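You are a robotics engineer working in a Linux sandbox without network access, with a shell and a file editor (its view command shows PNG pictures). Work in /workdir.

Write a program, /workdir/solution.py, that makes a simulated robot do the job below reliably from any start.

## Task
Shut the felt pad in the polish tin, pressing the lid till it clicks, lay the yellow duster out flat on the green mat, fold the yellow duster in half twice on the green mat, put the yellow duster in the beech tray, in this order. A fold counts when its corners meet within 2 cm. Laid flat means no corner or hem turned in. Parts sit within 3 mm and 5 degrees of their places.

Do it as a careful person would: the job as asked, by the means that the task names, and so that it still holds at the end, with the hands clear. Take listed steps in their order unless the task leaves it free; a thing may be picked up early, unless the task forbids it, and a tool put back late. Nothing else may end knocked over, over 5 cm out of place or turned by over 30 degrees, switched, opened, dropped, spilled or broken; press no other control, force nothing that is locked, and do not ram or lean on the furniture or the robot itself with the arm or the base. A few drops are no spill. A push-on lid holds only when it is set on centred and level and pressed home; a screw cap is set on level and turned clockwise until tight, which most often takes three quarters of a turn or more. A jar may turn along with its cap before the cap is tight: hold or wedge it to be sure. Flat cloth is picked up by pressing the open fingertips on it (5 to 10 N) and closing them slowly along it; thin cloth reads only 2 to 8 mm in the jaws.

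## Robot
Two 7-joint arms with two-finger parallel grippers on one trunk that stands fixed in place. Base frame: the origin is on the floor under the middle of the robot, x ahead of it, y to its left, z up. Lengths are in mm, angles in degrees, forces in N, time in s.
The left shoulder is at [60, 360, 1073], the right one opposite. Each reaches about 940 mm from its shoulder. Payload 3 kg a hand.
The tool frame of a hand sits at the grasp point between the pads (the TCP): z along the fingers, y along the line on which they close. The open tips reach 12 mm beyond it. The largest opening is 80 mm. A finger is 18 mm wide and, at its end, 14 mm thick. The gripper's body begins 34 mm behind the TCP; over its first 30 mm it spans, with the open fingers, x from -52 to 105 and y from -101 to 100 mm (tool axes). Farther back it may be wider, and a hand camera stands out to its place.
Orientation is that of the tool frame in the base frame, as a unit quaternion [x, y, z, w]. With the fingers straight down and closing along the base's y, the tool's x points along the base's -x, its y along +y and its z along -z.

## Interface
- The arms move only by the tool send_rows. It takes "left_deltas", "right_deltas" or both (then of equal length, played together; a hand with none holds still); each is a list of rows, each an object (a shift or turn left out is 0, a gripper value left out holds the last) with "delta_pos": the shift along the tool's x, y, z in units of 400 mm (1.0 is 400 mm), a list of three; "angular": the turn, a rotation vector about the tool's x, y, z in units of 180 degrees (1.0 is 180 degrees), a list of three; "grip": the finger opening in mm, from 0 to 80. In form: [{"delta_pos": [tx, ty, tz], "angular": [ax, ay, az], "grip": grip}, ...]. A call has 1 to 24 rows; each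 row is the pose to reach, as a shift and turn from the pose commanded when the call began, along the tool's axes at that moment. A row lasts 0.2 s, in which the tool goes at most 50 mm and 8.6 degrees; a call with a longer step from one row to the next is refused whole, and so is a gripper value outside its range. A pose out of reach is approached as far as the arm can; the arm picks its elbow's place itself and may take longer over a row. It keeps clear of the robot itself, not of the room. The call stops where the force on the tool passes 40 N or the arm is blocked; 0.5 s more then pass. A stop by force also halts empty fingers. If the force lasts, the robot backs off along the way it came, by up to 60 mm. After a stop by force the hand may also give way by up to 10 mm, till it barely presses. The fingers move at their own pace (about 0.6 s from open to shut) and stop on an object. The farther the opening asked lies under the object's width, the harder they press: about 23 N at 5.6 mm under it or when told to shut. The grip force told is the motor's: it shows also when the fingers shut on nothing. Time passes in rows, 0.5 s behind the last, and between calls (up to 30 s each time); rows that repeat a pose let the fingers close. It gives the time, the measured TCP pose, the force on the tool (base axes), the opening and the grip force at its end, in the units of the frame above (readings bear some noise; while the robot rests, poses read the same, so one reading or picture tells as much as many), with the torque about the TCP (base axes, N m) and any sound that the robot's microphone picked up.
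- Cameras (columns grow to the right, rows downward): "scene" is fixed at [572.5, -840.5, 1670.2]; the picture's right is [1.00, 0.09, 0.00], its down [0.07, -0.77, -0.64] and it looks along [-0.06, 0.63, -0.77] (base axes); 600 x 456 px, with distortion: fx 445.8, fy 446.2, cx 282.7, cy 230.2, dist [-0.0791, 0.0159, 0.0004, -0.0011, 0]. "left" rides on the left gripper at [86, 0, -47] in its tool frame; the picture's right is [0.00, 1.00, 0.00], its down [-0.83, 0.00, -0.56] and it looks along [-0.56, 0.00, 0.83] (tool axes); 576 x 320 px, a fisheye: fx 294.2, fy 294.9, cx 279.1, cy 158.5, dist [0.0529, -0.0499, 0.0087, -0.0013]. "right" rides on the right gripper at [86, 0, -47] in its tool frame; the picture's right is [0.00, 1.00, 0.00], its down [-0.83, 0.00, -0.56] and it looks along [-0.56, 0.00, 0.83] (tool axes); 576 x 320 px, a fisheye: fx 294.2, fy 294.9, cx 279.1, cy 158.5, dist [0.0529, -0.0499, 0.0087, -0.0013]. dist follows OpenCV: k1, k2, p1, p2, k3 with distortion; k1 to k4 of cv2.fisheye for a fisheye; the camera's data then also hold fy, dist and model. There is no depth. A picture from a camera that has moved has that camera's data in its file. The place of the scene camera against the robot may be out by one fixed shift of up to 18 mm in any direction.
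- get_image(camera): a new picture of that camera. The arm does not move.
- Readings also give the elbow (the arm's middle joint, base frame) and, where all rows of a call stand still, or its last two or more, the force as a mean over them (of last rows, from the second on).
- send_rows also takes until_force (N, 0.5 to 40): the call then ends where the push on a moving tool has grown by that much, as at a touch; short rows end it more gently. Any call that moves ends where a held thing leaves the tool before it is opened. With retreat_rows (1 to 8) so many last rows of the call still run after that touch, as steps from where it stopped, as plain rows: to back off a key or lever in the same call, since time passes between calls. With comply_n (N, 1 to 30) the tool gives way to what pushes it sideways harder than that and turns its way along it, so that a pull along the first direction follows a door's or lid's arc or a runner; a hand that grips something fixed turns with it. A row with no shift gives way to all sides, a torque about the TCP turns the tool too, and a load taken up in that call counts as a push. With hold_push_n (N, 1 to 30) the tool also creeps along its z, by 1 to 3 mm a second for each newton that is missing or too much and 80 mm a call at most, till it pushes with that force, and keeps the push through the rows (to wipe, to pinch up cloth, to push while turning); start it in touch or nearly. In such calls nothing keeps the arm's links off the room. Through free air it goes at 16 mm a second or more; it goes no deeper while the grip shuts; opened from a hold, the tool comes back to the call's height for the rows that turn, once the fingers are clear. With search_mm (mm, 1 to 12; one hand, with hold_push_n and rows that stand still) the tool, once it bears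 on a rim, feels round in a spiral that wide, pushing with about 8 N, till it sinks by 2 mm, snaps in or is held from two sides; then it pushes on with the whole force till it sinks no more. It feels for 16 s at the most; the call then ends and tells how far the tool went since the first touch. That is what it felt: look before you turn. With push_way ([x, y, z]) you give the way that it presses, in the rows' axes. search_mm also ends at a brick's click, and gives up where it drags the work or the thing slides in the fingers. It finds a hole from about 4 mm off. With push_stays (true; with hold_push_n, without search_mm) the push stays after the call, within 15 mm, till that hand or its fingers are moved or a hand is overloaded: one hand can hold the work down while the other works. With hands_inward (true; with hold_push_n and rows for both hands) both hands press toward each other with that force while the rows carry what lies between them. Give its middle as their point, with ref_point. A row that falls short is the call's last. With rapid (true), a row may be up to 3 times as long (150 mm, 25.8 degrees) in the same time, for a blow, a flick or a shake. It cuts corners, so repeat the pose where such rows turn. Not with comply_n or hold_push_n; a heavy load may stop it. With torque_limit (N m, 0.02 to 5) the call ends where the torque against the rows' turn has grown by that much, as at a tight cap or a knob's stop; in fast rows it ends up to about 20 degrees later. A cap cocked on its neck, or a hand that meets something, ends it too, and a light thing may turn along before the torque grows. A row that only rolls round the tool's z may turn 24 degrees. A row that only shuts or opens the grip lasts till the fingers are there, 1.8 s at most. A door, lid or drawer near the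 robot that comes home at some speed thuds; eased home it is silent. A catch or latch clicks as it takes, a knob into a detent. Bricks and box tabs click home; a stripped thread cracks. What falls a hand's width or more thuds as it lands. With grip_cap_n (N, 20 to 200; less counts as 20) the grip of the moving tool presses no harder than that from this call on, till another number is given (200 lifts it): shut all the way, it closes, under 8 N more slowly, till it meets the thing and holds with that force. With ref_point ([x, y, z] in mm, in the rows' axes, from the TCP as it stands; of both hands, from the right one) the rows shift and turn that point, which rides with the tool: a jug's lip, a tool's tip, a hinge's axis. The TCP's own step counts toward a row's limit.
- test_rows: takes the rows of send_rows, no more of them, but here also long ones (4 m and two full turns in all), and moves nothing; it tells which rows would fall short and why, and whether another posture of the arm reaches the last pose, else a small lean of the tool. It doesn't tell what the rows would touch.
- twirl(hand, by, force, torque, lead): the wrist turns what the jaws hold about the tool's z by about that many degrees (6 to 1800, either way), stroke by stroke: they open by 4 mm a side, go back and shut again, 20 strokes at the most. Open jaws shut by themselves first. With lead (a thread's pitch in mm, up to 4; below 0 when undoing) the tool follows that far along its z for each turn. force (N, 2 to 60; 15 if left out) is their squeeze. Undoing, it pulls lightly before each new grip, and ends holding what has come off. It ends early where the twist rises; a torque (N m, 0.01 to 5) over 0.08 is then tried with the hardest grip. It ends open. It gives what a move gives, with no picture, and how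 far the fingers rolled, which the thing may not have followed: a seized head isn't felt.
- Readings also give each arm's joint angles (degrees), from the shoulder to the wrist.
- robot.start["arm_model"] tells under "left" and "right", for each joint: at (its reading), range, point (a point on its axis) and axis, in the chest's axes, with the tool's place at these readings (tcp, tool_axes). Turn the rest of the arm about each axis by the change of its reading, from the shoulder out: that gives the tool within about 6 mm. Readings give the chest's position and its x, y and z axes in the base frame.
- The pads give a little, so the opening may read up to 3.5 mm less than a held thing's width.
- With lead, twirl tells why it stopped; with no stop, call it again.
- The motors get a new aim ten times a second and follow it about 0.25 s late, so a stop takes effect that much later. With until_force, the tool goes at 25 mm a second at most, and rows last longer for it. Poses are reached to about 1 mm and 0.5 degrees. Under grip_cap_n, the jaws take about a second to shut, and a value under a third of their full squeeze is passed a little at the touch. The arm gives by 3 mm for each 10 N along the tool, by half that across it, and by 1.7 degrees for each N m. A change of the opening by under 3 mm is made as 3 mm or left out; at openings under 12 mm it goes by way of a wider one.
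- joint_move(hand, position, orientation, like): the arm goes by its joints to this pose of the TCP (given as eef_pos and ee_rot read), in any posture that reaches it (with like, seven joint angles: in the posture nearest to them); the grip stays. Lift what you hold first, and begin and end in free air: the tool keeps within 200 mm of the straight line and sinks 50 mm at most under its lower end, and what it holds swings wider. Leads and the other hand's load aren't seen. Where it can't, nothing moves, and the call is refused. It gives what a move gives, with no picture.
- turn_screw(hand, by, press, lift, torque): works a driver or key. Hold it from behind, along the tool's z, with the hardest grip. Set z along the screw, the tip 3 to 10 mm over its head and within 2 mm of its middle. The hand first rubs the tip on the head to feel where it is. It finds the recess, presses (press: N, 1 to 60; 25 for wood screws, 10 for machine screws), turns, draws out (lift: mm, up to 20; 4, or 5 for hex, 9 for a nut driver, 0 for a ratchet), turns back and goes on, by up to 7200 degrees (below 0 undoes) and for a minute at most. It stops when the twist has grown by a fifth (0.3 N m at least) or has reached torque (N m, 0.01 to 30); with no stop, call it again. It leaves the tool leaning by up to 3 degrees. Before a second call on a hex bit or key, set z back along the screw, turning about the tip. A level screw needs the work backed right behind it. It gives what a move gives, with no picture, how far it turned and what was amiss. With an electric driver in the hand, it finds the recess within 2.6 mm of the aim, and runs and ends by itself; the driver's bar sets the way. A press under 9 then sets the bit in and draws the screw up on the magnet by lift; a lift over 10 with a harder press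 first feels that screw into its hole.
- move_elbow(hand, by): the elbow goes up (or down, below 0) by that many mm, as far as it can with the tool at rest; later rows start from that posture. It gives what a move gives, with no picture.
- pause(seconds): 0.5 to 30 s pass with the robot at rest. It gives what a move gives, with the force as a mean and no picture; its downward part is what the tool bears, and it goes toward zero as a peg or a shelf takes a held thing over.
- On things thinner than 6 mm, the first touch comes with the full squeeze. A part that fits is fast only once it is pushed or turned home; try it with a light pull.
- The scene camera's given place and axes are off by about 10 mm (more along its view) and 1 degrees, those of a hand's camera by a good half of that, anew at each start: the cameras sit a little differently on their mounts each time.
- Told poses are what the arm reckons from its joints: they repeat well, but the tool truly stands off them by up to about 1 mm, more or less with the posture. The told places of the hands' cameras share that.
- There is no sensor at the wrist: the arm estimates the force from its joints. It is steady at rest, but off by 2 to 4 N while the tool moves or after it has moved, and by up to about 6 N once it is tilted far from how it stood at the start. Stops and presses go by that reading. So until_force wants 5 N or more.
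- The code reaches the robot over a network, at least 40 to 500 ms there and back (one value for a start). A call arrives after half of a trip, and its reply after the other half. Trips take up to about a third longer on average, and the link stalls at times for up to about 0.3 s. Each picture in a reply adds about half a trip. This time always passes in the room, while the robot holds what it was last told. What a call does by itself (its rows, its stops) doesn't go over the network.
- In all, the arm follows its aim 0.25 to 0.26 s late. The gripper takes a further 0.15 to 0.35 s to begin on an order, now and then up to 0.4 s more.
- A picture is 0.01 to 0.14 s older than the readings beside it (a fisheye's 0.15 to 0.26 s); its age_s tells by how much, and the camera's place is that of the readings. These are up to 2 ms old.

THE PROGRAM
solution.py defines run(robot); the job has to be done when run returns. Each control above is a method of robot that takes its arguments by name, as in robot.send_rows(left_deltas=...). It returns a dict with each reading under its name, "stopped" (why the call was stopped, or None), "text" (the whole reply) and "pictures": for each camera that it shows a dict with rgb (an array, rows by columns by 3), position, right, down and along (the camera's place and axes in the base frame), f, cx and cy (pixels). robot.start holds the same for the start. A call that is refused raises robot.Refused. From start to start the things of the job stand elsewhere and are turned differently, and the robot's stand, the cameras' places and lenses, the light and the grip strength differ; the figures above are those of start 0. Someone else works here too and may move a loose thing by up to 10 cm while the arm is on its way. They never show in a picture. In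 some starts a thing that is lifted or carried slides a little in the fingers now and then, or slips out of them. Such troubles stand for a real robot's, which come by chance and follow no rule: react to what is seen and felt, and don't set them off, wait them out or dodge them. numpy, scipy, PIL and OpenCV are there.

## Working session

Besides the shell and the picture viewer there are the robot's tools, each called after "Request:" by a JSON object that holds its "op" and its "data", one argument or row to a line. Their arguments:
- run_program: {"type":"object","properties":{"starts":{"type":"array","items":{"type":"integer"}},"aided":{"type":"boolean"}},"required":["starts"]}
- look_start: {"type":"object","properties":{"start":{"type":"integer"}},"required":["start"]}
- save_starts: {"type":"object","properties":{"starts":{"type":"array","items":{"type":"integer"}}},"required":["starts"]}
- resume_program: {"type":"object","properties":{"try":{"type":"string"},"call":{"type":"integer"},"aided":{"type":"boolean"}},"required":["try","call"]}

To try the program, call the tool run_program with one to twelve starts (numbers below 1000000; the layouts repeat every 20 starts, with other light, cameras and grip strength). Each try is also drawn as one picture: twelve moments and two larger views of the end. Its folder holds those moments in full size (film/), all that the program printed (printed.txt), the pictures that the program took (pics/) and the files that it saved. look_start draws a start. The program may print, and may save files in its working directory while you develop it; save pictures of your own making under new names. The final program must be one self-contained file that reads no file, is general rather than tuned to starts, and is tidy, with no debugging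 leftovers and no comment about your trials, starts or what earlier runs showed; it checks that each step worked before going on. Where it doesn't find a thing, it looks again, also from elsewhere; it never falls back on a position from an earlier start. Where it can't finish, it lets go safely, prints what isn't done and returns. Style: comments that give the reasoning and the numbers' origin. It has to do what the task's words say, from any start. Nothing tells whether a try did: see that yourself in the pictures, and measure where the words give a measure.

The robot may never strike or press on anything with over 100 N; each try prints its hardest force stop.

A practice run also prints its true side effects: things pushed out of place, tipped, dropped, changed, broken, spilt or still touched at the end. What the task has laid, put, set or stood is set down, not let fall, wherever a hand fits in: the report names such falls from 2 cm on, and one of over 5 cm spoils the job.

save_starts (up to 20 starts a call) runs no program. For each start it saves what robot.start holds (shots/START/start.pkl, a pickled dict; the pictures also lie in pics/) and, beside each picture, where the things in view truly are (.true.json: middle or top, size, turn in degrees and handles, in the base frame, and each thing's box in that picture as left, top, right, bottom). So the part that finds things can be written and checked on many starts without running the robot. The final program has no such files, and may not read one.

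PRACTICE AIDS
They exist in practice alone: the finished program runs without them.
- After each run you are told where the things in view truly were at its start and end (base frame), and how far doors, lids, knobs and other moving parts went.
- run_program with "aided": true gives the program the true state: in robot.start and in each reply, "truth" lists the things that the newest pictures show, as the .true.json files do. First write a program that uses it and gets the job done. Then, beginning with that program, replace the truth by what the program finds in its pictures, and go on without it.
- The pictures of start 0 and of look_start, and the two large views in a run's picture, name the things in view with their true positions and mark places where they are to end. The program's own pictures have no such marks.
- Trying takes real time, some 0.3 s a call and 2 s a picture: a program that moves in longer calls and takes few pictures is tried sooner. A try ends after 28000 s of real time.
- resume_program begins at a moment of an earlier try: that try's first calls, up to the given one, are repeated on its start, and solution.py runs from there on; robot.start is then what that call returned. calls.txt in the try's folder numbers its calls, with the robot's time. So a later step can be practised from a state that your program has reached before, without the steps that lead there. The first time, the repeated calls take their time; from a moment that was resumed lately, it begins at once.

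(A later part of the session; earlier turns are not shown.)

```bash
cd /workdir; cat fin/c_vision.py
```

```text
# ---------------------------------------------------------------- pictures

# Colours are told apart by r = log(R/G) and b = log(B/G), taken relative to the grey bench, which
# neither exposure nor shadow changes much. Typical (r, b): mat (-0.3, -0.2), tray (0.3, -0.3),
# board (0.2, -0.1), duster (0.2, -0.65), inside of the tin (0.35, -0.75), lid and tin (0.8, -0.1).
COLOURS = {
    'grey': lambda r, b: (abs(r) < 0.11) & (abs(b) < 0.12),
    'green': lambda r, b: (r < -0.13) & (b < -0.04),
    'wood': lambda r, b: (r > 0.1) & (r < 0.55) & (r + b > -0.2),
    'yellow': lambda r, b: (r > 0.04) & (b < -0.28) & (r + b < -0.17),
}
# Edges are located in plain sums of R, G and B, in which blur moves an edge to neither side.
LIGHT, REDNESS, WARMTH, DARK_RED = np.ones(3) / 3, np.array([1, -1, 0.0]), np.array([1, 0, -1.0]), np.array([-1, 0, 0.0])


def chroma(rgb):
    logs = np.log(rgb + 4.0)       # the 4 counts keep the grain of dark pixels from swinging the ratios
    return logs[..., 0] - logs[..., 1], logs[..., 2] - logs[..., 1]


def bench_white(rgb):
    """Gains that make the bench grey: it is the commonest bright, nearly neutral colour in a wide view."""
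    smooth = cv2.GaussianBlur(np.float32(rgb), (0, 0), 2)
    r, b = chroma(smooth)
    mode = np.zeros(2)
    for radius in (0.22, 0.16, 0.12, 0.08, 0.06):
        weight = (np.hypot(r - mode[0], b - mode[1]) < radius) * smooth[..., 1] ** 2 + 1e-9
        mode = np.array([np.average(r, weights=weight), np.average(b, weights=weight)])
    return np.float32([np.exp(-mode[0]), 1, np.exp(-mode[1])])


class Picture:
    """A picture from a hand's fisheye camera, read at points of the base frame."""

    def __init__(self, shot, white, mount):
        self.shot = shot
        self.rgb = cv2.GaussianBlur(np.float32(shot['rgb']), (0, 0), 0.8) * white
        self.remount(mount)

    def remount(self, mount):
        """mount: how the camera truly sits against its told place, as a shift and a turn in its own axes."""
        told = np.array([self.shot['right'], self.shot['down'], self.shot['along']], float)
        self.origin = np.array(self.shot['position'], float) + mount[:3] @ told
        self.axes = Rotation.from_rotvec(mount[3:], degrees=True).as_matrix() @ told

    def sight(self, points):
        """The points in the camera's own axes."""
        return (points - self.origin) @ self.axes.T

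    def colour(self, points):
        """R, G, B at the points; NaN where they are out of the picture."""
        shot, q = self.shot, self.sight(points)
        off = np.hypot(q[..., 0], q[..., 1]) + 1e-9
        angle = np.arctan2(off, q[..., 2])
        scale = angle * (1 + sum(k * angle ** (2 * i + 2) for i, k in enumerate(shot['dist']))) / off
        column = np.where(angle < 1.15, shot['f'] * scale * q[..., 0] + shot['cx'], -9)   # the lens model's range
        row = shot['fy'] * scale * q[..., 1] + shot['cy']
        shape = (-1, column.shape[-1])
        values = cv2.remap(self.rgb, np.float32(column).reshape(shape), np.float32(row).reshape(shape),
                           cv2.INTER_LINEAR, borderMode=cv2.BORDER_CONSTANT, borderValue=(np.nan,) * 3)
        return values.reshape(q.shape)

    def in_plain_view(self, points):
        """Whether all points are in the picture and above the open fingers, which begin 17 degrees under its axis."""
        q = self.sight(points)
        behind_finger = (q[:, 1] > 0.29 * q[:, 2]) & (abs(q[:, 0]) > 0.25 * q[:, 2])
        return not (behind_finger.any() or np.isnan(self.colour(points)).any())

    def shows(self, name, points):
        return COLOURS[name](*chroma(self.colour(points)))

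    def blobs(self, name, centre, reach, z, cell=2.0):
        """Outlines (level points) of the patches of a colour on the plane z around a place, largest first."""
        grid = plane(centre, reach, z, cell)
        mask = cv2.morphologyEx(np.uint8(self.shows(name, grid)), cv2.MORPH_OPEN, np.ones((3, 3), np.uint8))
        contours = cv2.findContours(mask, cv2.RETR_EXTERNAL, cv2.CHAIN_APPROX_NONE)[0]
        return [grid[c[:, 0, 1], c[:, 0, 0]] * [1, 1, 0] for c in sorted(contours, key=cv2.contourArea, reverse=True)]

    def edges(self, channel, points, normals, reach):
        """Where, along each normal, the channel falls most steeply, and how steeply (0 where unseen)."""
        pixel = np.median(np.linalg.norm(points - self.origin, axis=1)) / self.shot['f']
        steps = np.arange(-reach - 3 * pixel, reach + 3 * pixel, pixel / 3)
        profile = self.colour(points[:, None] + steps[:, None] * normals[:, None]) @ channel
        fall = np.nan_to_num(-gaussian_filter1d(profile, 2.5, axis=1, order=1, mode='nearest')) * 3
        peak = np.argmax(fall[:, 9:-9], axis=1) + 9
        before, top, after = (fall[np.arange(len(points)), peak + k] for k in (-1, 0, 1))
        shift = np.clip((after - before) / (2 * np.maximum(2 * top - before - after, 1e-6)), -1, 1)
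        return steps[peak] + shift * pixel / 3, top

    def silhouette(self, points, normals, low, high):
        """An upright wall shows its foot on the side that faces the camera, and its top on the other."""
        facing = np.sum((self.origin - points) * normals, axis=1) > 0
        return points + np.where(facing, low, high)[:, None] * Z


def plane(centre, reach, z, cell):
    steps = np.arange(-reach, reach + cell / 2, cell)
    x, y = np.meshgrid(centre[0] + steps, centre[1] + steps)
    return np.stack([x, y, np.full_like(x, z)], axis=-1)


def area(outline):
    return cv2.contourArea(np.float32(outline[:, :2]))


def robust_fit(design, offsets, scale):
    """Least squares that gives up on the points that lie well over `scale` off. Also marks those that fit."""
    fit = np.zeros(design.shape[1])
    for widen in (8, 4, 2, 1, 1, 1):
        weight = 1 / (1 + ((offsets - design @ fit) / (scale * widen)) ** 2)
        fit = np.linalg.lstsq(design * weight[:, None], offsets * weight, rcond=1e-3)[0]
    return fit, abs(offsets - design @ fit) < 2 * scale


# ---------------------------------------------------------------- finding the things

def find_mat(pictures, centre, reach):
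    """Rough extent of the mat: the bounds of the large green patches. Things on it only cut into its sides."""
    patches = [o for p in pictures for o in p.blobs('green', centre, reach, BENCH, 4.0)[:1] if area(o) > 200 ** 2]
    if not patches:
        return None
    points = np.vstack(patches)
    low, high = np.percentile(points, 2, axis=0), np.percentile(points, 98, axis=0)
    return Box((low + high) / 2, 0, *MAT)


def calibrate(pictures, mat):
    """Fit both cameras' mounts and the mat's place so that all pictures agree on where the mat's sides are.

    The told camera places are out by some 6 mm and 0.6 degrees, several times what the lid and the hems
    allow. Turning the hand between pictures separates a camera's shift from the mat's; changing its height
    separates shift from tilt. Returns the mounts, the mat and the typical miss in pixels."""
    guess = np.concatenate([np.zeros(12), mat.centre[:2]])
    for reach in (24, 5):
        points, normals = mat.rim()
        seen = []
        for hand, picture in pictures:
            offset, steep = picture.edges(DARK_RED, points + BENCH * Z, normals, reach)
            found = points + BENCH * Z + offset[:, None] * normals
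            keep = (steep > 3) & picture.shows('green', found - 7 * normals) & picture.shows('grey', found + 7 * normals)
            seen.append((HANDS.index(hand), picture, picture.sight(found[keep]), normals[keep], points[keep] - mat.centre))

        def misses(trial):
            parts = [0.2 * trial[:12] / np.tile([6, 6, 6, 0.6, 0.6, 0.6], 2)]     # a weak pull to the told places
            for index, picture, rays, outward, rim in seen:
                picture.remount(trial[6 * index:6 * index + 6])
                rays = rays @ picture.axes
                rays = rays * ((BENCH - picture.origin[2]) / rays[:, 2:])
                miss = np.sum((picture.origin + rays - flat(trial[12:]) - rim) * outward, axis=1)
                parts.append(miss * picture.shot['f'] / np.linalg.norm(rays, axis=1))
            return np.concatenate(parts)

        for scale in (4.0, 0.5):
            guess = least_squares(misses, guess, loss='cauchy', f_scale=scale).x
        left = abs(misses(guess)[12:])
        mat = Box(guess[12:], 0, *MAT)
    return dict(zip(HANDS, guess[:12].reshape(2, 6))), mat, np.median(left) if len(left) > 300 else np.inf


def find_bench_edge(pictures, mat):
    """x of the bench's near edge: the drop in brightness beyond the grey strip in front of the mat."""
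    points = mat.centre + BENCH * Z - (mat.long / 2 + 28) * X + np.linspace(-200, 200, 80)[:, None] * Y
    found = []
    for picture in pictures:
        offset, steep = picture.edges(LIGHT, points, np.tile(-X, (len(points), 1)), 18)
        edge = points - offset[:, None] * X
        found += list(edge[(steep > 4) & picture.shows('grey', edge + 7 * X), 0])
    return float(np.median(found)) if len(found) > 20 else None


def find_tray(picture, near, reach=350):
    for outline in picture.blobs('wood', near, reach, BENCH + TRAY_HIGH / 2):
        box = Box.around(outline)
        if max(abs(box.long - TRAY_SIDE), abs(box.wide - TRAY_SIDE)) > 30:
            continue
        for search in (14, 5):
            box = Box(box.centre, box.angle, TRAY_SIDE, TRAY_SIDE)
            points, normals = box.rim(40)
            offset, steep = picture.edges(WARMTH, picture.silhouette(points, normals, BENCH, BENCH + TRAY_HIGH), normals, search)
            lever = np.cross(points - box.centre, normals)[:, 2] * np.radians(1)
            keep = steep > 2
            fit, good = robust_fit(np.c_[normals[:, :2], lever, np.ones(len(lever))][keep], offset[keep], 1.2)
            box = Box(box.centre + flat(fit), box.angle + fit[2], TRAY_SIDE, TRAY_SIDE)
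        if good.sum() > 70:
            return box
    return None


def find_board(picture, near, reach=350):
    """The board's top, placed by its long side toward the mat, since the duster hides much of the other."""
    for outline in picture.blobs('wood', near, reach, BENCH + BOARD_HIGH):
        hull = cv2.approxPolyDP(cv2.convexHull(np.float32(outline[:, :2]), clockwise=False), 5, True)[:, 0]
        start, end = max(zip(hull, np.roll(hull, -1, axis=0)), key=lambda side: side[1][0] - side[0][0])
        middle, way = flat(start + end) / 2, unit(end - start)
        ends = middle + np.outer([-0.52, 0.52], flat(end - start)) + (BENCH + BOARD_HIGH) * Z
        if abs(length(end - start) - BOARD[0]) < 45 and picture.in_plain_view(ends):
            # Against the mat, blur takes 3 mm off the dark wood.
            return Box(middle + (BOARD[1] / 2 - 3) * left_of(way), bearing(way), *BOARD)
    return None


def find_duster(picture, near, high):
    """Outline of the duster, taken to lie so high above the bench, or None."""
    patches = picture.blobs('yellow', near, 400, BENCH + high, 1.5)
    return patches[0] if patches and area(patches[0]) > 110 ** 2 else None


def corners_of(outline):
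    """The points that lie farthest along the box's diagonals: near right, far right, far left, near left."""
    box = Box.around(outline)
    return np.array([outline[np.argmax(outline @ (a * box.along + b * box.across))]
                     for a, b in ((-1, -1), (1, -1), (1, 1), (-1, 1))])


class Ring(NamedTuple):
    """An outline of a round thing: an upright wall from `foot` to `top` above the bench, across which `channel` falls."""
    radius: float
    foot: float
    top: float
    channel: np.ndarray
    near_only: bool = False        # only the side toward the camera shows it


class Round(NamedTuple):
    """A round thing shows a disc that stands out by `contrast` in a sum of the logs of R, G and B."""
    radius: float
    high: float
    logs: tuple
    contrast: float
    rings: list


TIN_WALL = [Ring(TIN_RADIUS, 0, 0, REDNESS, True), Ring(TIN_RADIUS, TIN_RED, TIN_RED, -REDNESS, True)]
TIN_RINGS = TIN_WALL + [Ring(TIN_MOUTH, TIN_HIGH, TIN_HIGH, WARMTH)]
ROUND = {
    'pad': Round(PAD_RADIUS, PAD_HIGH, (0.5, 0.5, 0), 0.06, [Ring(PAD_RADIUS, PAD_HIGH, PAD_HIGH, LIGHT)]),
    'lid': Round(LID_RADIUS, LID_HIGH, (1, -2, 1), 0.3, [Ring(LID_RADIUS, 0, LID_HIGH, REDNESS)]),
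    'empty tin': Round(TIN_MOUTH, TIN_HIGH, (0, 1, -1), 0.2, TIN_RINGS),
    'filled tin': Round(PAD_RADIUS, TIN_HIGH - 2, (0.5, 0.5, 0), 0.06, TIN_RINGS),
    'shut tin': Round(LID_RADIUS, SHUT_HIGH, (1, -2, 1), 0.3, [Ring(LID_RADIUS, SHUT_HIGH - LID_HIGH, SHUT_HIGH, REDNESS)]),
}


def discs(picture, thing, near, reach):
    """Places where a disc of the thing's size stands out on most sides, the clearest first."""
    grid = plane(near, reach, BENCH + thing.high, 2.0)
    value = cv2.GaussianBlur(np.log(picture.colour(grid) + 4) @ thing.logs, (0, 0), 0.8)

    def around(radius):
        shifts = np.int_(np.round(radius / 2 * heading(np.arange(0.0, 360, 30))[:, :2]))
        return np.array([np.roll(value, shift, (1, 0)) for shift in shifts])

    # The weakest third of the directions is left out: the thing's own wall shows there.
    contrast = np.sort(np.nan_to_num(around(thing.radius - 5) - around(thing.radius + 5)), axis=0)[4:].mean(axis=0) \
        * (np.sort(np.nan_to_num(value - around(thing.radius + 5)), axis=0)[4] > thing.contrast)
    peaks = (contrast > thing.contrast) & (contrast == cv2.dilate(contrast, np.ones((21, 21), np.uint8)))
    return [flat(p) for p in grid[peaks][np.argsort(-contrast[peaks])]]


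def fit_rings(picture, centre, rings):
    """Centre of a round thing from its outlines, and the share of their points that agree with it."""
    normals = heading(np.arange(0.0, 360, 5))
    pixel = length(picture.origin - centre - BENCH * Z) / picture.shot['f']
    for search in (8.0, 4.0, 2.0):
        facing = normals @ unit(picture.origin - centre) > 0.35
        design, offsets, total = [], [], 0
        for ring in rings:
            chosen = normals[facing] if ring.near_only else normals
            points = picture.silhouette(centre + ring.radius * chosen, chosen, BENCH + ring.foot, BENCH + ring.top)
            offset, steep = picture.edges(ring.channel, points, chosen, search)
            keep = steep > max(1.5, 0.25 * np.percentile(steep, 75))
            design.append(chosen[keep, :2])
            offsets.append(offset[keep])
            total += len(chosen)
        fit, good = robust_fit(np.vstack(design), np.concatenate(offsets), 0.3 * pixel + search / 5)
        centre = centre + flat(fit)
    return centre, good.sum() / total


def find_round(picture, name, near, reach):
    """Centre of the pad, the lid or the tin, or None. Discs propose places; the outlines decide."""
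    fits = [fit_rings(picture, place, ROUND[name].rings) for place in discs(picture, ROUND[name], near, reach)[:12]]
    centre, share = max(fits, key=lambda fit: fit[1], default=(None, 0))
    return centre if share > 0.65 else None
```

```bash
cd /workdir; sed -n 1,340p fin/d_job.py
```

```text
# ---------------------------------------------------------------- planning

class Grasp(NamedTuple):
    """How a round thing is taken: height of the TCP above the bench, jaw opening before, grip force."""
    high: float
    opening: float
    force: float


# The pad is held by its upper edge so that it hangs into the tin while the tips stay above the rim.
# The lid is held with the tips 4 mm above its skirt's edge.
GRASPS = {'pad': Grasp(22.5, 56, 20), 'lid': Grasp(16, 74, 40), 'tin': Grasp(34, 74, 40)}
CARRY = BENCH + 78                 # a held pad passes 15 mm over the tin's rim, and has not far to fall


def plan_grasp(place, grasp, lean, others, tray, yaw_now):
    """The reachable aim at a round thing that keeps fingers and palm clearest of its neighbours, or None."""
    fingers = [(x, side * (grasp.opening / 2 + y), TIP) for x in (-9, 9) for y in (0, FINGER) for side in (-1, 1)]
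    palm = [(x, y, -34) for x in (-52, 0, 52, 105) for y in (-100, -50, 0, 50, 100)]
    choices = []
    for yaw in bearing(place - shoulder('right')) + np.arange(20, 201, 10):      # within the last joint's range
        aim = Aim(place + (BENCH + grasp.high) * Z, yaw, pitch=lean)
        if spare_reach('right', aim) > 12:
            room = min(min([max(tray.gap(p), p[2] - BENCH - TRAY_HIGH)] +
                           [max(length(flat(p) - other) - LID_RADIUS, p[2] - BENCH - high) for other, high in others])
                       for p in aim.at + aim.turn().apply(fingers + palm))
            choices.append((abs(yaw - yaw_now) / 100 - min(room, 8), aim))
    return min(choices, key=lambda choice: choice[0], default=(None, None))[1]


def plan_tray_route(tray, limit, tin):
    """The shortest way to slide the tray wholly to the right of y = limit without meeting the tin, or None."""
    if tray.corners()[:, 1].max() < limit + 3:
        return []
    routes = []
    for angle in (tray.angle, tray.angle / 2, 0):
        for forward in range(-30, 201, 10):
            aside = Box(tray.centre + forward * X, angle, TRAY_SIDE, TRAY_SIDE)
            end = Box(aside.centre + (limit - aside.corners()[:, 1].max()) * Y, angle, TRAY_SIDE, TRAY_SIDE)
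            for route in ([end], [aside, end]):
                gap = min(a.toward(b, share).gap(tin) - LID_RADIUS
                          for a, b in zip([tray] + route, route) for share in np.linspace(0.1, 1, 10))
                cost = length(end.centre - tray.centre) + abs(forward) + abs(angle - tray.angle) + 30 * len(route)
                if gap > 8:
                    routes.append((cost + 20 * max(0, 20 - gap), route))
    return min(routes, key=lambda route: route[0], default=(None, None))[1]


def is_flat(outline):
    """A hem turned in by 15 mm, or a corner by 20 mm, shortens a side or a diagonal beyond these bounds."""
    corners = corners_of(outline)
    sides = np.linalg.norm(corners - np.roll(corners, 1, axis=0), axis=1)
    diagonals = np.linalg.norm(corners[:2] - corners[2:], axis=1)
    return sides.min() > CLOTH - 13 and diagonals.mean() > CLOTH * 2 ** 0.5 - 10 and area(outline) > 0.95 * CLOTH ** 2


def upright(hand, at, turned=0.0, grip=None):
    """Fingers straight down and closing along x, with the camera on the outer side, away from the other hand."""
    return Aim(at, turned - 90 * SIDE[hand], grip=grip)


def other(hand):
    return HANDS[hand == 'left']


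# ---------------------------------------------------------------- the job

ON_CLOTH = BENCH + TIP + 3         # TCP height at which upright fingertips just meet the cloth


class Job:
    def __init__(self, robot):
        self.arms = Arms(robot)
        self.white, self.mount = {}, dict.fromkeys(HANDS, np.zeros(6))
        self.mat = self.edge = self.tray = self.lane = self.duster = None
        self.places = {}           # where the pad, the lid and the tin were last seen
        self.held = None           # the aim at which the round thing now in the right hand was taken
        self.tray_way_home, self.tin_home = [], None

    # ------------------------------------------------------------ looking

    def look(self, hand):
        shot = self.arms.shot(hand)
        if hand not in self.white:
            self.white[hand] = bench_white(shot['rgb'])
        return Picture(shot, self.white[hand], self.mount[hand])

    def view(self, hand, aim):
        """A picture from the aim, or from as near to it as the arm gets."""
        while spare_reach(hand, aim) < 20:
            aim = aim.shifted(10 * unit(shoulder(hand) - aim.at))
        self.stand_aside(other(hand), aim.at)
        self.arms.move({hand: self.raised(hand, min(aim.at[2], BENCH + 140))}, {hand: aim}, within=10)
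        return self.look(hand)

    def raised(self, hand, z):
        pose = self.arms.pose(hand)
        return pose.shifted(max(0, z - pose.at[2]) * Z)

    def stand_aside(self, hand, place):
        """Keep a hand out of the way, and out of the picture, of the other one when that goes to the place."""
        if SIDE[hand] * (self.arms.pose(hand).at - place)[1] < 370:
            aside = Aim(np.array([480, place[1] + 400 * SIDE[hand], BENCH + 270]), -60 * SIDE[hand])
            self.arms.move({hand: self.raised(hand, BENCH + 140)}, {hand: aside}, within=20)

    def search(self, what, hand, aims, finder):
        """Look from one place after another until the finder has the thing."""
        for aim in aims:
            found = finder(self.view(hand, aim))
            if found is not None:
                return found
        raise Unfinished(f'{what} is nowhere to be seen')

    def overhead(self, place, yaw, pitch=20):
        """From 370 mm up and pitched by 20 degrees, a camera sees 195 mm to either side of the TCP past the fingers."""
        return [Aim(flat(place) + [dx, dy, BENCH + 370], yaw + turn, pitch=pitch, grip=80)
                for dx, dy, turn in ((0, 0, 0), (0, -70, 0), (0, 70, 0), (-70, 0, -np.sign(yaw) * 60), (70, 0, 0))]

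    def survey(self):
        """Find the mat, calibrate both cameras on it, and find the bench's near edge."""
        for shift in (0, 100 * Y, -100 * X - 100 * Y):
            self.arms.move({hand: Aim(np.array([560, 280 * SIDE[hand], BENCH + 390]) + shift, 0, pitch=30, grip=80)
                            for hand in HANDS}, within=20)
            pictures = [(hand, self.look(hand)) for hand in HANDS]
            mat = find_mat([picture for _, picture in pictures], 550 * X, 450)
            if mat is None:
                continue
            for hand in HANDS:
                for forward, high, yaw, pitch in ((0, 300, 80, 20), (170, 160, 0, 20), (-130, 160, 0, 20),
                                                  (-150, 150, -90, 10), (0, 370, -90, 20)):
                    aim = Aim(mat.centre + [forward, 0, BENCH + high], yaw * SIDE[hand], pitch=pitch)
                    pictures.append((hand, self.view(hand, aim)))
            mount, self.mat, miss = calibrate(pictures, mat)
            self.edge = find_bench_edge([picture for _, picture in pictures], self.mat)
            if miss < 0.6 and self.edge is not None:
                self.mount = mount
                return
        raise Unfinished('the mat and the edge of the bench could not be made out')

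    def see_tray(self):
        near = self.tray.centre if self.tray else self.mat.centre + [-50, -280, 0]
        self.tray = self.search('the tray', 'right', self.overhead(near, 0), lambda picture: find_tray(picture, near))
        return self.tray

    def see_board(self):
        near = self.mat.centre + [40, 240, 0]
        return self.search('the board', 'left', self.overhead(near, -90), lambda picture: find_board(picture, near))

    def see_duster(self, near, high=2.0):
        """The whole outline of the duster, seen by whichever hand gets above it."""
        for _ in range(4):
            # Near the trunk the arms are cramped, and the pictures are wide enough along x.
            spot = np.array([max(near[0], self.mat.centre[0] - 60), near[1], 0])
            hand = 'left' if spare_reach('left', self.overhead(spot, -90)[0]) > 25 else 'right'

            def finder(picture):
                outline = find_duster(picture, near, high)
                return None if outline is None else (outline, picture)
            outline, picture = self.search('the duster', hand, self.overhead(spot, -90 * SIDE[hand]), finder)
            near = Box.around(outline).centre
            if picture.in_plain_view(near + (outline - near) * 1.04 + (BENCH + high) * Z):
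                break
        self.duster = near
        return outline

    # ------------------------------------------------------------ the tin

    def seek(self, name):
        """Find a round thing anywhere on the right part of the bench."""
        aims = [Aim(self.mat.centre + [dx, dy, BENCH + 340], yaw, pitch=10)
                for dx, dy, yaw in ((110, -320, 0), (150, -330, 90), (150, -150, 45), (-30, -300, 0))]
        self.places[name.split()[-1]] = self.search(
            f'the {name}', 'right', aims, lambda picture: find_round(picture, name, self.mat.centre + [150, -300, 0], 340))

    def grasp_at(self, key, place, grasp, lean):
        others = [(spot, SHUT_HIGH if name == 'tin' else PAD_HIGH) for name, spot in self.places.items() if name != key]
        return plan_grasp(place, grasp, lean, others, self.tray, self.arms.pose('right').yaw)

    def travel(self, aim):
        """To a place among the small things, at a height that clears them all."""
        self.arms.move({'right': self.raised('right', CARRY)}, {'right': aim._replace(at=flat(aim.at) + CARRY * Z)}, step=30)

    def close_look(self, aim):
        """From 40 mm behind the place, it shows in the middle of the picture and clear of what the hand holds."""
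        self.travel(aim.shifted(40 * heading(aim.yaw)))
        return self.look('right')

    def approach(self, name, grasp, target=None):
        """The aim at a round thing, once a close look finds it where it was last seen. It may get moved meanwhile.

        Far things need the hand to lean outward, and what is taken with a lean is level only at that lean."""
        key = name.split()[-1]
        for _ in range(6):
            leans = [self.held.pitch] if self.held else (0, 10, 20, 30)
            plans = (self.grasp_at(key, self.places[key], grasp, lean) for lean in leans
                     if target is None or self.grasp_at(key, target, grasp, lean))
            aim = next(filter(None, plans), None)
            if aim is None:
                raise Unfinished(f'the {name} is out of reach')
            found = find_round(self.close_look(aim), name, self.places[key], 120)
            if found is None:
                self.seek(name)
                continue
            moved, self.places[key] = length(found - self.places[key]), found
            if moved < 6:
                return aim._replace(at=found + aim.at[2] * Z)
        raise Unfinished(f'the {name} does not stay in one place')

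    def take(self, name, target):
        """Take hold of a round thing, in a way that also reaches the target."""
        grasp = GRASPS[name.split()[-1]]
        self.arms.grip(['right'], grasp.opening)
        aim = self.approach(name, grasp, target)
        self.travel(aim)
        self.arms.move({'right': aim.shifted(32 * Z)}, within=0.8)
        if self.arms.feel({'right': aim}, 10):
            raise Unfinished(f'a finger landed on the {name}')
        self.arms.grip(['right'], 0, grasp.force)
        if abs(self.arms.opening('right') + 1.5 - 2 * ROUND[name].radius) > 5:      # the pads give a little
            raise Unfinished(f'the {name} is not in the jaws')
        self.held = aim

    def release(self):
        self.held = None
        self.arms.grip(['right'], min(80, self.arms.opening('right') + 16))
        self.arms.move({'right': self.raised('right', CARRY)})

    def set_down(self, aim):
        self.travel(aim)
        self.arms.move({'right': aim.shifted(20 * Z)})
        self.arms.feel({'right': aim.shifted(-2 * Z)})
        self.release()

    def free_right_hand(self):
        """What is still held goes back to where it was taken."""
        if self.held and self.arms.opening('right') > 20:
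            self.set_down(self.held)
        else:
            self.release()

    def persist(self, step, tidy, tries=4):
        """Try a step again after what went wrong has been tidied up."""
        for attempt in range(tries):
            try:
                return step()
            except Unfinished as trouble:
                if attempt == tries - 1:
                    raise
                print(f'Trying again: {trouble}.')
                tidy()

    def put_pad_in_tin(self):
        self.see_tray()
        for name in ('empty tin', 'pad', 'lid'):
            self.seek(name)
        self.persist(self.try_pad, self.free_right_hand)
        del self.places['pad']

    def try_pad(self):
        self.take('pad', self.places['tin'])
        aim = self.approach('empty tin', Grasp(TIN_HIGH + TIP, 40, 0))
        # The jaws are wider than the mouth: stop with the tips' lowest edge 2 mm over the rim, 11 mm above the wax.
        aim = aim.shifted((2 + TIP * (np.cos(np.radians(aim.pitch)) - 1) + 9 * np.sin(np.radians(aim.pitch))) * Z)
        self.travel(aim)
        self.arms.move({'right': aim.shifted(16 * Z)}, within=0.8)
        bumped = self.arms.feel({'right': aim}, 8)
        centre, share = fit_rings(self.look('right'), self.places['tin'], TIN_WALL)
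        if bumped and self.arms.pose('right').at[2] > aim.at[2] + 4 or share < 0.4 or length(centre - flat(aim.at)) > 4:
            raise Unfinished('the pad does not hang in the tin')
        self.release()
        if find_round(self.close_look(aim), 'filled tin', centre, 40) is None:
            raise Unfinished('the pad is not in the tin')

    def shut_tin(self):
        self.persist(self.try_lid, self.free_right_hand)
        del self.places['lid']

    def try_lid(self):
        self.take('lid', self.places['tin'])
        aim = self.approach('filled tin', GRASPS['lid']._replace(high=GRASPS['lid'].high + SHUT_HIGH - LID_HIGH))
        self.travel(aim)
        self.arms.move({'right': aim.shifted(17 * Z)}, within=0.5)           # the lid goes 11 mm over the neck
        if not self.arms.feel({'right': aim.shifted(-8 * Z)}, 6):
            raise Unfinished('the lid met no tin')
        heard = str(self.arms.state.get('heard'))
        pose = self.arms.pose('right')
        self.arms.play([{'right': pose}] * 10, hold_push_n=28, push_way=list(pose.turn().inv().apply(-Z)))
        heard += str(self.arms.state.get('heard'))
        if 'snap' not in heard and 'click' not in heard:
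            raise Unfinished('the lid did not click')
        self.release()
        found = find_round(self.close_look(aim), 'shut tin', self.places['tin'], 40)
        if found is None:
            raise Unfinished('the lid is not on the tin')
        self.places['tin'] = found

    # ------------------------------------------------------------ making room

    def carry_tin(self, place):
        def step():
            self.take('shut tin', place)
            self.set_down(self.grasp_at('tin', place, GRASPS['tin'], self.held.pitch))
            self.places['tin'] = place
        self.persist(step, self.free_right_hand)

    def slide_tray(self, route):
        """By its left wall, without lifting it."""
        def on_wall(tray, high=23):
            return Aim(tray.centre + (TRAY_SIDE - TRAY_WALL) / 2 * tray.across + (BENCH + high) * Z, tray.angle)

        def step():
            tray = self.see_tray()
            self.arms.move({'right': on_wall(tray, 100)._replace(grip=26)}, {'right': on_wall(tray, 45)}, within=1.5)
            if self.arms.feel({'right': on_wall(tray)}, 10):
                raise Unfinished('a finger landed on the tray')
            self.arms.grip(['right'], 0)
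            if self.arms.opening('right') < 3:
                raise Unfinished("the tray's wall is not in the jaws")
            self.arms.move(*({'right': on_wall(stop)} for stop in route), step=20, turn=4)
            self.tray = route[-1]
            self.release()
            if length(self.see_tray().centre - route[-1].centre) > 12:
                raise Unfinished('the tray did not follow the hand')
        self.persist(step, self.release, 3)

    def make_room(self):
        """Board and tray overlap the mat. Choose a lane for the duster between them and clear its right side.

        The duster sweeps 175 mm to either side of the lane. Within these bounds of the lane it lies wholly
        on the mat, and the board need never be pushed by more than the 5 cm that are allowed."""
        board = self.see_board()
        self.lane = self.mat.centre + np.clip(board.corners()[:, 1].min() - self.mat.centre[1] - 175, -30, 15) * Y
        tray, tin = self.see_tray(), self.places['tin']
        swept = Box(self.lane, 0, 350, 330)
        spots = [tin] + [tin + far * heading(way) for far in range(20, 201, 20) for way in (-90, -45, 0)]
        for spot in spots:
            clear = swept.gap(spot) > LID_RADIUS and (spot is tin or (
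                tray.gap(spot) > 60 and self.grasp_at('tin', spot, GRASPS['tin'], 0) and spot[1] > self.mat.centre[1] - 460))
            route = plan_tray_route(tray, self.lane[1] - 180, spot) if clear else None
            if route is not None:
```

```bash
cd /workdir; sed -n 340,670p fin/d_job.py; cat dev/shim.py; cat dev/ld.py
```

```text
            if route is not None:
                break
        else:
            raise Unfinished('there is no room for the duster')
        if spot is not tin:
            self.tin_home = tin
            self.carry_tin(spot)
        if route:
            self.tray_way_home = route[-2::-1] + [tray]
            self.slide_tray(route)

    def put_back(self):
        if self.tray_way_home:
            route, self.tray_way_home = self.tray_way_home, []
            self.slide_tray(route)
        if self.tin_home is not None:
            place, self.tin_home = self.tin_home, None
            self.carry_tin(place)

    def push_board(self):
        """Nudge the board's nearer end out of the lane with shut fingers. It mostly turns, so its middle moves little."""
        board = self.see_board()
        need = self.lane[1] + 175 - board.corners()[:, 1].min()
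        if need > 5:
            along = -np.sign(board.angle) * (140 if abs(board.angle) > 8 else 60)
            spot = board.centre - BOARD[1] / 2 * board.across + along * board.along + (BENCH + TIP + 7) * Z
            start = upright('left', spot - 25 * board.across, board.angle, 0)
            # The finger is 9 mm from the TCP to its side; the corner moves a sixth more than the spot that is pushed.
            end = start._replace(at=spot + (0.85 * need - 9) * board.across)
            self.arms.move({'left': start.shifted(90 * Z)}, {'left': start})
            self.arms.move({'left': end}, step=10)
            self.arms.move({'left': end.shifted(-10 * board.across)}, {'left': end.shifted(100 * Z - 10 * board.across)})

    # ------------------------------------------------------------ handling cloth

    def make_way(self, aims):
        for hand in set(HANDS) - set(aims):
            self.stand_aside(hand, aims[other(hand)].at)

    def land(self, aims):
        """Set the fingertips on the cloth."""
        self.make_way(aims)
        self.arms.move({hand: aim.shifted(110 * Z) for hand, aim in aims.items()},
                       {hand: aim.shifted(30 * Z) for hand, aim in aims.items()}, within=2)
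        self.arms.move(aims, step=10, within=5)

    def press(self, hands, force, *stages, step=25.0, grips=(None,) * 3):
        """Press with that force: first on the spot, through the given openings, then along the level stages."""
        poses = {hand: self.arms.pose(hand) for hand in hands}
        rows = [{hand: pose._replace(grip=grip) for hand, pose in poses.items()} for grip in grips]
        level = [{hand: aim._replace(at=flat(aim.at) + poses[hand].at[2] * Z) for hand, aim in stage.items()} for stage in stages]
        if level:
            rows += self.arms.rows(level, step, 7.5)
        self.arms.play(rows[:24], hold_push_n=force)
        if len(rows) > 24:
            self.press(hands, force, stages[-1], step=step, grips=(None,))

    def slide(self, hand, start, *ends):
        """Two fingertips pressed on the cloth drag it along, and turn it, without creasing it."""
        self.land({hand: start})
        for end in ends:
            self.press([hand], 5, {hand: end})
        self.arms.lift([hand], 60)

    def pinch(self, aims):
        """Gather a ridge under each hand. Returns whether both hold cloth; if not, they leave it."""
        self.land(aims)
        self.press(HANDS, 7, grips=(None, None, None, 0))
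        self.arms.play([{hand: self.arms.pose(hand).shifted(2 * Z)._replace(grip=0) for hand in HANDS}] * 2)
        if min(map(self.arms.opening, HANDS)) > 1:
            return True
        self.press(HANDS, 6, grips=(None, aims['left'].grip, None))
        self.arms.lift(HANDS, 60)
        return False

    def hook(self, ys, deep, leans):
        """Take all layers where they hang over the bench's edge; a pinch from above gets the top one only.

        The fingers lean by 22 degrees toward the bench, as far as the arms go so near the trunk. The outer
        one dips under the overhang, comes up along the edge, and stays put while the inner one shuts on it."""
        def stage(x, z, opening=56, grip=None):
            aims = {}
            for hand, y in ys.items():
                aim = upright(hand, np.array([self.edge + x, y, BENCH + z]))._replace(roll=22 * SIDE[hand], pitch=-leans[hand])
                aims[hand] = aim.shifted(aim.turn().apply([0, SIDE[hand] * opening / 2, -TIP])) \
                    ._replace(grip=opening if grip is None else grip)
            return aims

        ready = {hand: upright(hand, np.array([self.edge + 125, y + 30 * SIDE[hand], BENCH + 160])) for hand, y in ys.items()}
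        self.make_way(ready)
        self.arms.move(ready, stage(45, 70))
        self.arms.move(stage(-29 - deep + 12, 25), stage(-29 - deep + 12, -deep), step=20, within=1)
        self.arms.move(stage(-4, -deep), step=4, within=5)
        self.arms.move(stage(3, 4), stage(9, 11), step=3, within=5)
        self.arms.play([stage(9, 11, opening) for opening in np.linspace(56, 13, 8)] + [stage(9, 11, 4, 0)] * 3, grip_cap_n=40)
        return min(map(self.arms.opening, ys))

    def unhook(self, hands):
        self.arms.grip(hands, 40)
        self.arms.move({hand: self.arms.pose(hand).shifted(-12 * X) for hand in hands}, step=6, within=10)
        self.arms.move({hand: self.arms.pose(hand).shifted(70 * Z + 20 * X) for hand in hands}, within=10)

    def bring_to_edge(self, hand, outline, turn, y, overhang, high):
        """Slide the folded duster, turned by 0 or -90 degrees, until it juts out over the bench's near edge."""
        for attempt in range(4):
            box = Box.around(outline, -turn)
            goal = np.array([self.edge - overhang + box.long / 2, y, 0])
            off = box.centre - goal
            if not turn and abs(off[0]) < 2.5 and abs(off[1]) < 15 and abs(box.angle) < 2 or attempt == 3:
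                break
            opening = 80 if box.long > 200 else 60
            self.slide(hand, upright(hand, box.centre + (ON_CLOTH + high - 3) * Z, box.angle, opening), upright(hand, goal))
            outline, turn = self.see_duster(goal, high), 0
        if abs(off[0]) > 6:
            raise Unfinished("the duster could not be brought to the bench's edge")
        return outline

    # ------------------------------------------------------------ the duster

    def fetch_duster(self):
        """The duster lies in a Z-shaped pleat along the board. Drag it onto the mat and turn it across the lane."""
        board = self.see_board()
        strip = Box.around(self.see_duster(board.centre + 50 * Y, BOARD_HIGH + 2))
        # Both fingertips, 47 mm from the TCP, are to bear on the board, and on the pleat where it has three layers.
        spots = [(abs(along) + 3 * abs(across - 12), strip.centre + along * strip.along + across * strip.across)
                 for along in range(-110, 111, 5) for across in range(-15, 21, 5)]
        spots = [(cost + 20 * max(0, 10 + max(board.gap(spot + end * strip.along) for end in (-47, 47))), spot) for cost, spot in spots]
        spot = min(spots, key=lambda choice: choice[0])[1]
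        self.land({'left': upright('left', spot + (ON_CLOTH + BOARD_HIGH + 1) * Z, strip.angle, 80)})
        brink = upright('left', spot - (BOARD[1] / 2 + 22 + (spot - board.centre) @ board.across) * board.across, board.angle)
        self.press(['left'], 5, {'left': brink})
        self.arms.move({'left': brink.shifted((ON_CLOTH + 2) * Z)}, step=5, within=5)
        self.press(['left'], 5, {'left': brink.shifted(-60 * board.across)})
        self.press(['left'], 5, {'left': upright('left', self.lane + [(spot - strip.centre) @ strip.along, -30, 0])})
        self.arms.lift(['left'], 60)
        strip = Box.around(self.see_duster(self.lane, 6))
        if self.mat.gap(strip.centre) > -60:
            raise Unfinished('the duster did not come off the board')
        self.push_board()

        # The pleat's upper hem faces left. A quarter turn makes it face away from the robot, with the lower
        # hem, which runs 9.5 degrees off the outline, square to the lane at the mat's near side.
        goal = self.lane - 140 * X
        for attempt in range(3):
            if attempt and length(strip.centre - goal) < 10 and abs(strip.angle + 99.5) < 3:
                break
            halfway = [] if attempt else [upright('left', self.lane, (strip.angle - 99.5) / 2).shifted(-12 * X)]
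            self.slide('left', upright('left', strip.centre + 12 * strip.across + (ON_CLOTH + 1) * Z, strip.angle, 80),
                       *halfway, upright('left', goal + 12 * X, -99.5))
            strip = Box.around(self.see_duster(goal, 6), -100)
        return strip

    def lay_flat(self):
        strip = self.fetch_duster()
        # Places on the pleat are measured from the end of its lower hem, along that hem and across it.
        origin = strip.centre - 125 * strip.along - 51 * strip.across
        along, across = heading(strip.angle + 9.5), heading(strip.angle + 99.5)
        ends = {'left': (np.array([-8, 36]), np.array([27, 275])), 'right': (np.array([232, 24]), np.array([268, 270]))}

        def stage(share, high, grip=0):
            places = {hand: start + (end - start) * share for hand, (start, end) in ends.items()}
            return {hand: upright(hand, origin + s * along + t * across + (ON_CLOTH + high) * Z, bearing(across), grip)
                    for hand, (s, t) in places.items()}

        # Pinch the top layer 30 mm inside both ends of its hem, and carry that hem over in an arc.
        if not any(self.pinch(stage(0, 1, 38)) for _ in range(3)):
            raise Unfinished('the top layer of the duster could not be pinched')
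        self.arms.move(stage(0.12, 75), stage(0.5, 115), stage(0.85, 80), stage(1.04, 30), step=30, within=10)
        self.arms.move(stage(1, 0), step=8, within=5)
        self.press(HANDS, 6, grips=(0, 0, 0, 46, 46))          # opening under pressure spreads the pinched ridges
        self.arms.lift(HANDS, 50)

        for stroke in range(6):
            outline = self.see_duster(self.lane)
            if stroke >= 2 and is_flat(outline):
                break
            corners = corners_of(outline)
            self.stretch(*(corners[[2, 0]] if stroke % 2 == FIRST else corners[[3, 1]]))
        else:
            raise Unfinished('the duster does not lie flat')
        if max(map(self.mat.gap, corners_of(outline))) > -2:
            box = Box.around(outline)
            self.slide('left', upright('left', box.centre + ON_CLOTH * Z, box.angle, 80), upright('left', self.lane))
        self.duster = self.lane

    def stretch(self, left, right):
        """Shut fingertips draw two opposite corners apart; they slip a little once the diagonal is taut."""
        way, draw = unit(left - right), max(0, CLOTH * 2 ** 0.5 - 6 - length(left - right)) / 2 + 5
        aims = {hand: upright(hand, corner - 32 * SIDE[hand] * way + ON_CLOTH * Z, grip=0) for hand, corner in zip(HANDS, (left, right))}
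        self.land(aims)
        self.press(HANDS, 5, {hand: aim.shifted(SIDE[hand] * draw * way) for hand, aim in aims.items()}, step=4)
        self.arms.lift(HANDS, 60)

    def fold_once(self):
        """Lifted by its middle line the duster hangs in two equal halves. Laid down in a drag, they stay so."""
        for _ in range(3):
            corners = corners_of(self.see_duster(self.duster))
            middles = {'left': corners[2:].mean(axis=0), 'right': corners[:2].mean(axis=0)}
            way = unit(middles['left'] - middles['right'])
            if self.pinch({hand: upright(hand, middle - 22 * SIDE[hand] * way + (ON_CLOTH - 1) * Z, bearing(way) - 90, 44)
                           for hand, middle in middles.items()}):
                break
        else:
            raise Unfinished('the middle of the duster could not be pinched')
        half = length(middles['left'] - middles['right']) / 2 - 22

        def stage(x, high, grip=0):
            return {hand: upright(hand, self.lane + [x, half * SIDE[hand], BENCH + high], grip=grip) for hand in HANDS}

        far = next(x for x in range(175, 0, -5) if all(spare_reach(*item) > 8 for item in stage(x, 175).items()))
        self.arms.move(stage((corners.mean(axis=0) - self.lane)[0], 190), stage(far, 175), step=25, within=10)
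        if min(map(self.arms.opening, HANDS)) < 0.8:
            raise Unfinished('the duster slipped from a hand')
        self.arms.move(stage(80, 132), stage(-45, 35), stage(-75, 20), step=20, within=10)
        self.arms.move(stage(-80, 22, 30), stage(-85, 30, 30), stage(-90, 70, 30), step=10, within=10)

    def fold_twice(self):
        """Turn the half-folded duster end on to the robot, hook both layers of its near end and carry them over."""
        outline = self.see_duster(self.lane, 4)
        box = Box.around(outline)
        if abs(box.long - CLOTH / 2) > 22 or abs(box.wide - CLOTH) > 25:
            raise Unfinished('the first fold is not even')
        # Both arms reach the bench's edge best near the robot's middle.
        y = min(np.clip(0, self.lane[1] - 20, self.lane[1] + 75), self.mat.centre[1] + 115)
        leans = {'left': 12, 'right': 8.4}           # the wrists stand apart, so that the hands fit side by side
        for attempt in range(3):
            outline = self.bring_to_edge('left', outline, 0 if attempt else -90, y, OVER2, 4)
            near_open, far_open, far_folded, _ = corners_of(outline)
            ys = {'left': near_open[1] + 122, 'right': near_open[1] + 17}
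            if self.hook(ys, 12, leans) > 1.9:       # a layer reads 1.2 mm
                break
            self.unhook(HANDS)
            outline = self.see_duster(self.duster, 4)
        else:
            raise Unfinished('both layers of the duster could not be hooked')
        far = (far_open[0] + far_folded[0]) / 2

        def stage(x, high, roll, grip=0):
            skew = (far_open - near_open)[1] * (x - self.edge) / CLOTH
            return {hand: upright(hand, np.array([x, y + 2.5 * SIDE[hand] + skew, BENCH + high]), grip=grip)
                    ._replace(roll=roll * SIDE[hand], pitch=-leans[hand]) for hand, y in ys.items()}

        # The hems lead and end in the jaws' depth, 30 mm beyond the TCP; the fingers roll over with them.
        end = far - BACK
        self.arms.move(stage(self.edge + 25, 60, 22), step=10, within=10)
        self.arms.move(stage(self.edge + 75, 110, 11), stage(far - 160, 120, 0), stage(far - 90, 100, -10),
                       stage(end - 8, 55, -20), stage(end, 30, -20), step=20, within=2)
        self.arms.move(stage(end + 7, 32, -20, 20), stage(end + 22, 45, -20, 30), stage(end + 35, 90, -15, 30), step=10, within=10)
        self.duster = np.array([far - 75, y, 0])

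    def see_packet(self, high):
        outline = self.see_duster(self.duster, high)
        box = Box.around(outline)
        if max(abs(box.long - CLOTH / 2), abs(box.wide - CLOTH / 2)) > 28:
            raise Unfinished('the duster does not lie in even quarters')
        return outline

    def put_in_tray(self):
        """Hook the packet by its last fold, where all layers are joined, and lay it into the tray in a drag."""
        outline = self.see_packet(6)
        tray = self.see_tray()
        for _ in range(3):
            outline = self.bring_to_edge('right', outline, 0, self.lane[1] - 40, OVER3, 6)
            y = Box.around(outline).centre[1]
            if self.hook({'right': y}, DEEP3, {'right': 0}) > HOLD3:
                break
            self.unhook(['right'])
            outline = self.see_duster(self.duster, 6)
        else:
            raise Unfinished('all layers of the duster could not be hooked')

        def stage(way, high, roll=0, grip=0):
            """`way` runs from the tray's middle toward its right wall."""
            at = tray.centre - way * tray.across + (BENCH + high) * Z
            return {'right': Aim(at, tray.angle + 180, -roll, grip=grip)}

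        held = self.arms.pose('right')
        self.arms.move({'right': held._replace(at=np.array([self.edge + 25, y, BENCH + 60]))}, step=10, within=10)
        hanging = upright('right', np.array([self.edge + 105, y, BENCH + 210]))
        self.arms.move({'right': hanging.shifted(-10 * X - 50 * Z)}, {'right': hanging},
                       {'right': hanging._replace(yaw=tray.angle + 180)}, stage(-95, 210), step=20, within=10)
        if self.arms.opening('right') < 1:
            raise Unfinished('the duster slipped from the hand')
        self.arms.move(stage(-95, 162), stage(-60, 140), stage(-10, 95, 10), stage(38, 50, 20), stage(63, 30, 20), step=12, within=10)
        self.arms.move(stage(68, 34, 20, 24), stage(78, 50, 20, 34), stage(83, 90, 10, 34), step=10, within=10)
        self.duster = tray.centre
        if max(map(tray.gap, corners_of(self.see_packet(TRAY_FLOOR + 6)))) > -TRAY_WALL + 3:
            raise Unfinished('the duster does not lie within the tray')

    # ------------------------------------------------------------ ending

    def let_go(self):
        """Set down what is held, cloth included, and clear the hands."""
        if self.held:
            self.free_right_hand()
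        holding = [hand for hand in HANDS if 0.8 < self.arms.opening(hand) < 10]
        if holding:
            self.arms.move({hand: self.arms.pose(hand).shifted(-max(0, self.arms.pose(hand).at[2] - BENCH - 45) * Z)
                            for hand in holding}, step=15, within=20)
        self.arms.grip(HANDS, 40)
        self.arms.move({hand: self.raised(hand, BENCH + 140) for hand in HANDS}, within=20)


FIRST, OVER2, BACK, OVER3, DEEP3, HOLD3 = 0, 13, 31, 20, 16, 2.0


def run(robot):
    job = Job(robot)
    steps = [('find the mat', job.survey), ('put the pad in the tin', job.put_pad_in_tin), ('shut the tin', job.shut_tin),
             ('clear the mat', job.make_room), ('lay the duster flat', job.lay_flat), ('fold it once', job.fold_once),
             ('fold it again', job.fold_twice), ('put it in the tray', job.put_in_tray),
             ('put back what was moved aside', job.put_back)]
    for index, (_, step) in enumerate(steps):
        try:
            step()
        except (Unfinished, robot.Refused) as trouble:
            print(f'Stopped: {trouble}. Not done: ' + ', '.join(name for name, _ in steps[index:]) + '.')
            try:
                job.let_go()
                job.put_back()
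            except (Unfinished, robot.Refused) as trouble:
                print(f'Could not tidy up: {trouble}.')
            return
    print('Done.')

# ---- development shim: records pictures, truth and calls
import pickle, builtins, sys, traceback
_LOG = open('log.txt', 'w')
def log(*a): builtins.print(*a, file=_LOG, flush=True)
np.set_printoptions(precision=1, suppress=True, linewidth=170)
def _where():
    fs = [f for f in traceback.extract_stack()[:-2] if f.filename.endswith('solution.py') or 'solution' in f.filename]
    return [f.name for f in fs if f.name not in ('run', '_run', 'shot', 'look', 'play', 'move', 'feel', 'grip', 'lift', 'call', '<module>', 'attempt', 'persist', 'view', 'search', 'step', 'finder', '<lambda>', '<listcomp>', '<dictcomp>')]
class Spy:
    def __init__(s, r): s.r, s.start, s.Refused, s.n, s.k, s.truth = r, r.start, r.Refused, 0, 0, {}; s.note(r.start)
    def note(s, out):
        for t in out.get('truth') or []: s.truth[t['name'] + ('T' if 'top' in t else '')] = t
    def __getattr__(s, name):
        def call(**kw):
            out = getattr(s.r, name)(**kw); s.k += 1; s.note(out); w = _where()
            if name == 'get_image':
                s.n += 1; tag = '-'.join(w[-2:]) or 'x'
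                pickle.dump((out['pictures'][kw['camera']], out.get('truth')), open(f'p{s.n:02d}_{tag}.pkl', 'wb'))
                d = s.truth.get('yellow duster')
                log(f'#{s.k} PIC p{s.n:02d}_{tag}', kw['camera'], d and (np.int_(d['own_corners']).tolist(), d['lies_open'], d['top_z']))
            elif name == 'send_rows':
                hs = [h for h in HANDS if h + '_deltas' in kw]
                log(f"#{s.k} t={out['time']} {'/'.join(w[-2:])} n={len(kw[hs[0] + '_deltas'])}", {k: v for k, v in kw.items() if 'deltas' not in k} or '',
                    *[f"{h[0]} {out[h + '_eef_pos']} F{np.int_(np.round(out[h + '_contact_force'])).tolist()} o{out[h + '_opening']}" for h in hs],
                    out['stopped'] or '', out.get('heard') or '', [l[:150] for l in out['text'].split('\n') if 'reach' in l or 'short' in l] or '')
            return out
        return call
_run = run
def run(robot):
    global SPY
    SPY = Spy(robot); _run(SPY)
import sys, pickle, glob, numpy as np, cv2, time
exec(open('/workdir/fin/a_head.py').read()); exec(open('/workdir/fin/c_vision.py').read())
np.set_printoptions(precision=1,suppress=True,linewidth=170)
def load(run,s,tag,k=-1):
    fs=sorted(glob.glob(f'/workdir/runs/{run}_start{s}/p[0-9]*_{tag}.pkl'))
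    if not fs: return None,None
    p,tr=pickle.load(open(fs[k],'rb'))
    return p,{t['name']+('T' if 'top' in t else ''):t for t in (tr or [])}
def loadn(run,s,n):
    f=glob.glob(f'/workdir/runs/{run}_start{s}/p{n:02d}_*.pkl')[0]
    p,tr=pickle.load(open(f,'rb'))
    return p,{t['name']+('T' if 'top' in t else ''):t for t in (tr or [])}
```

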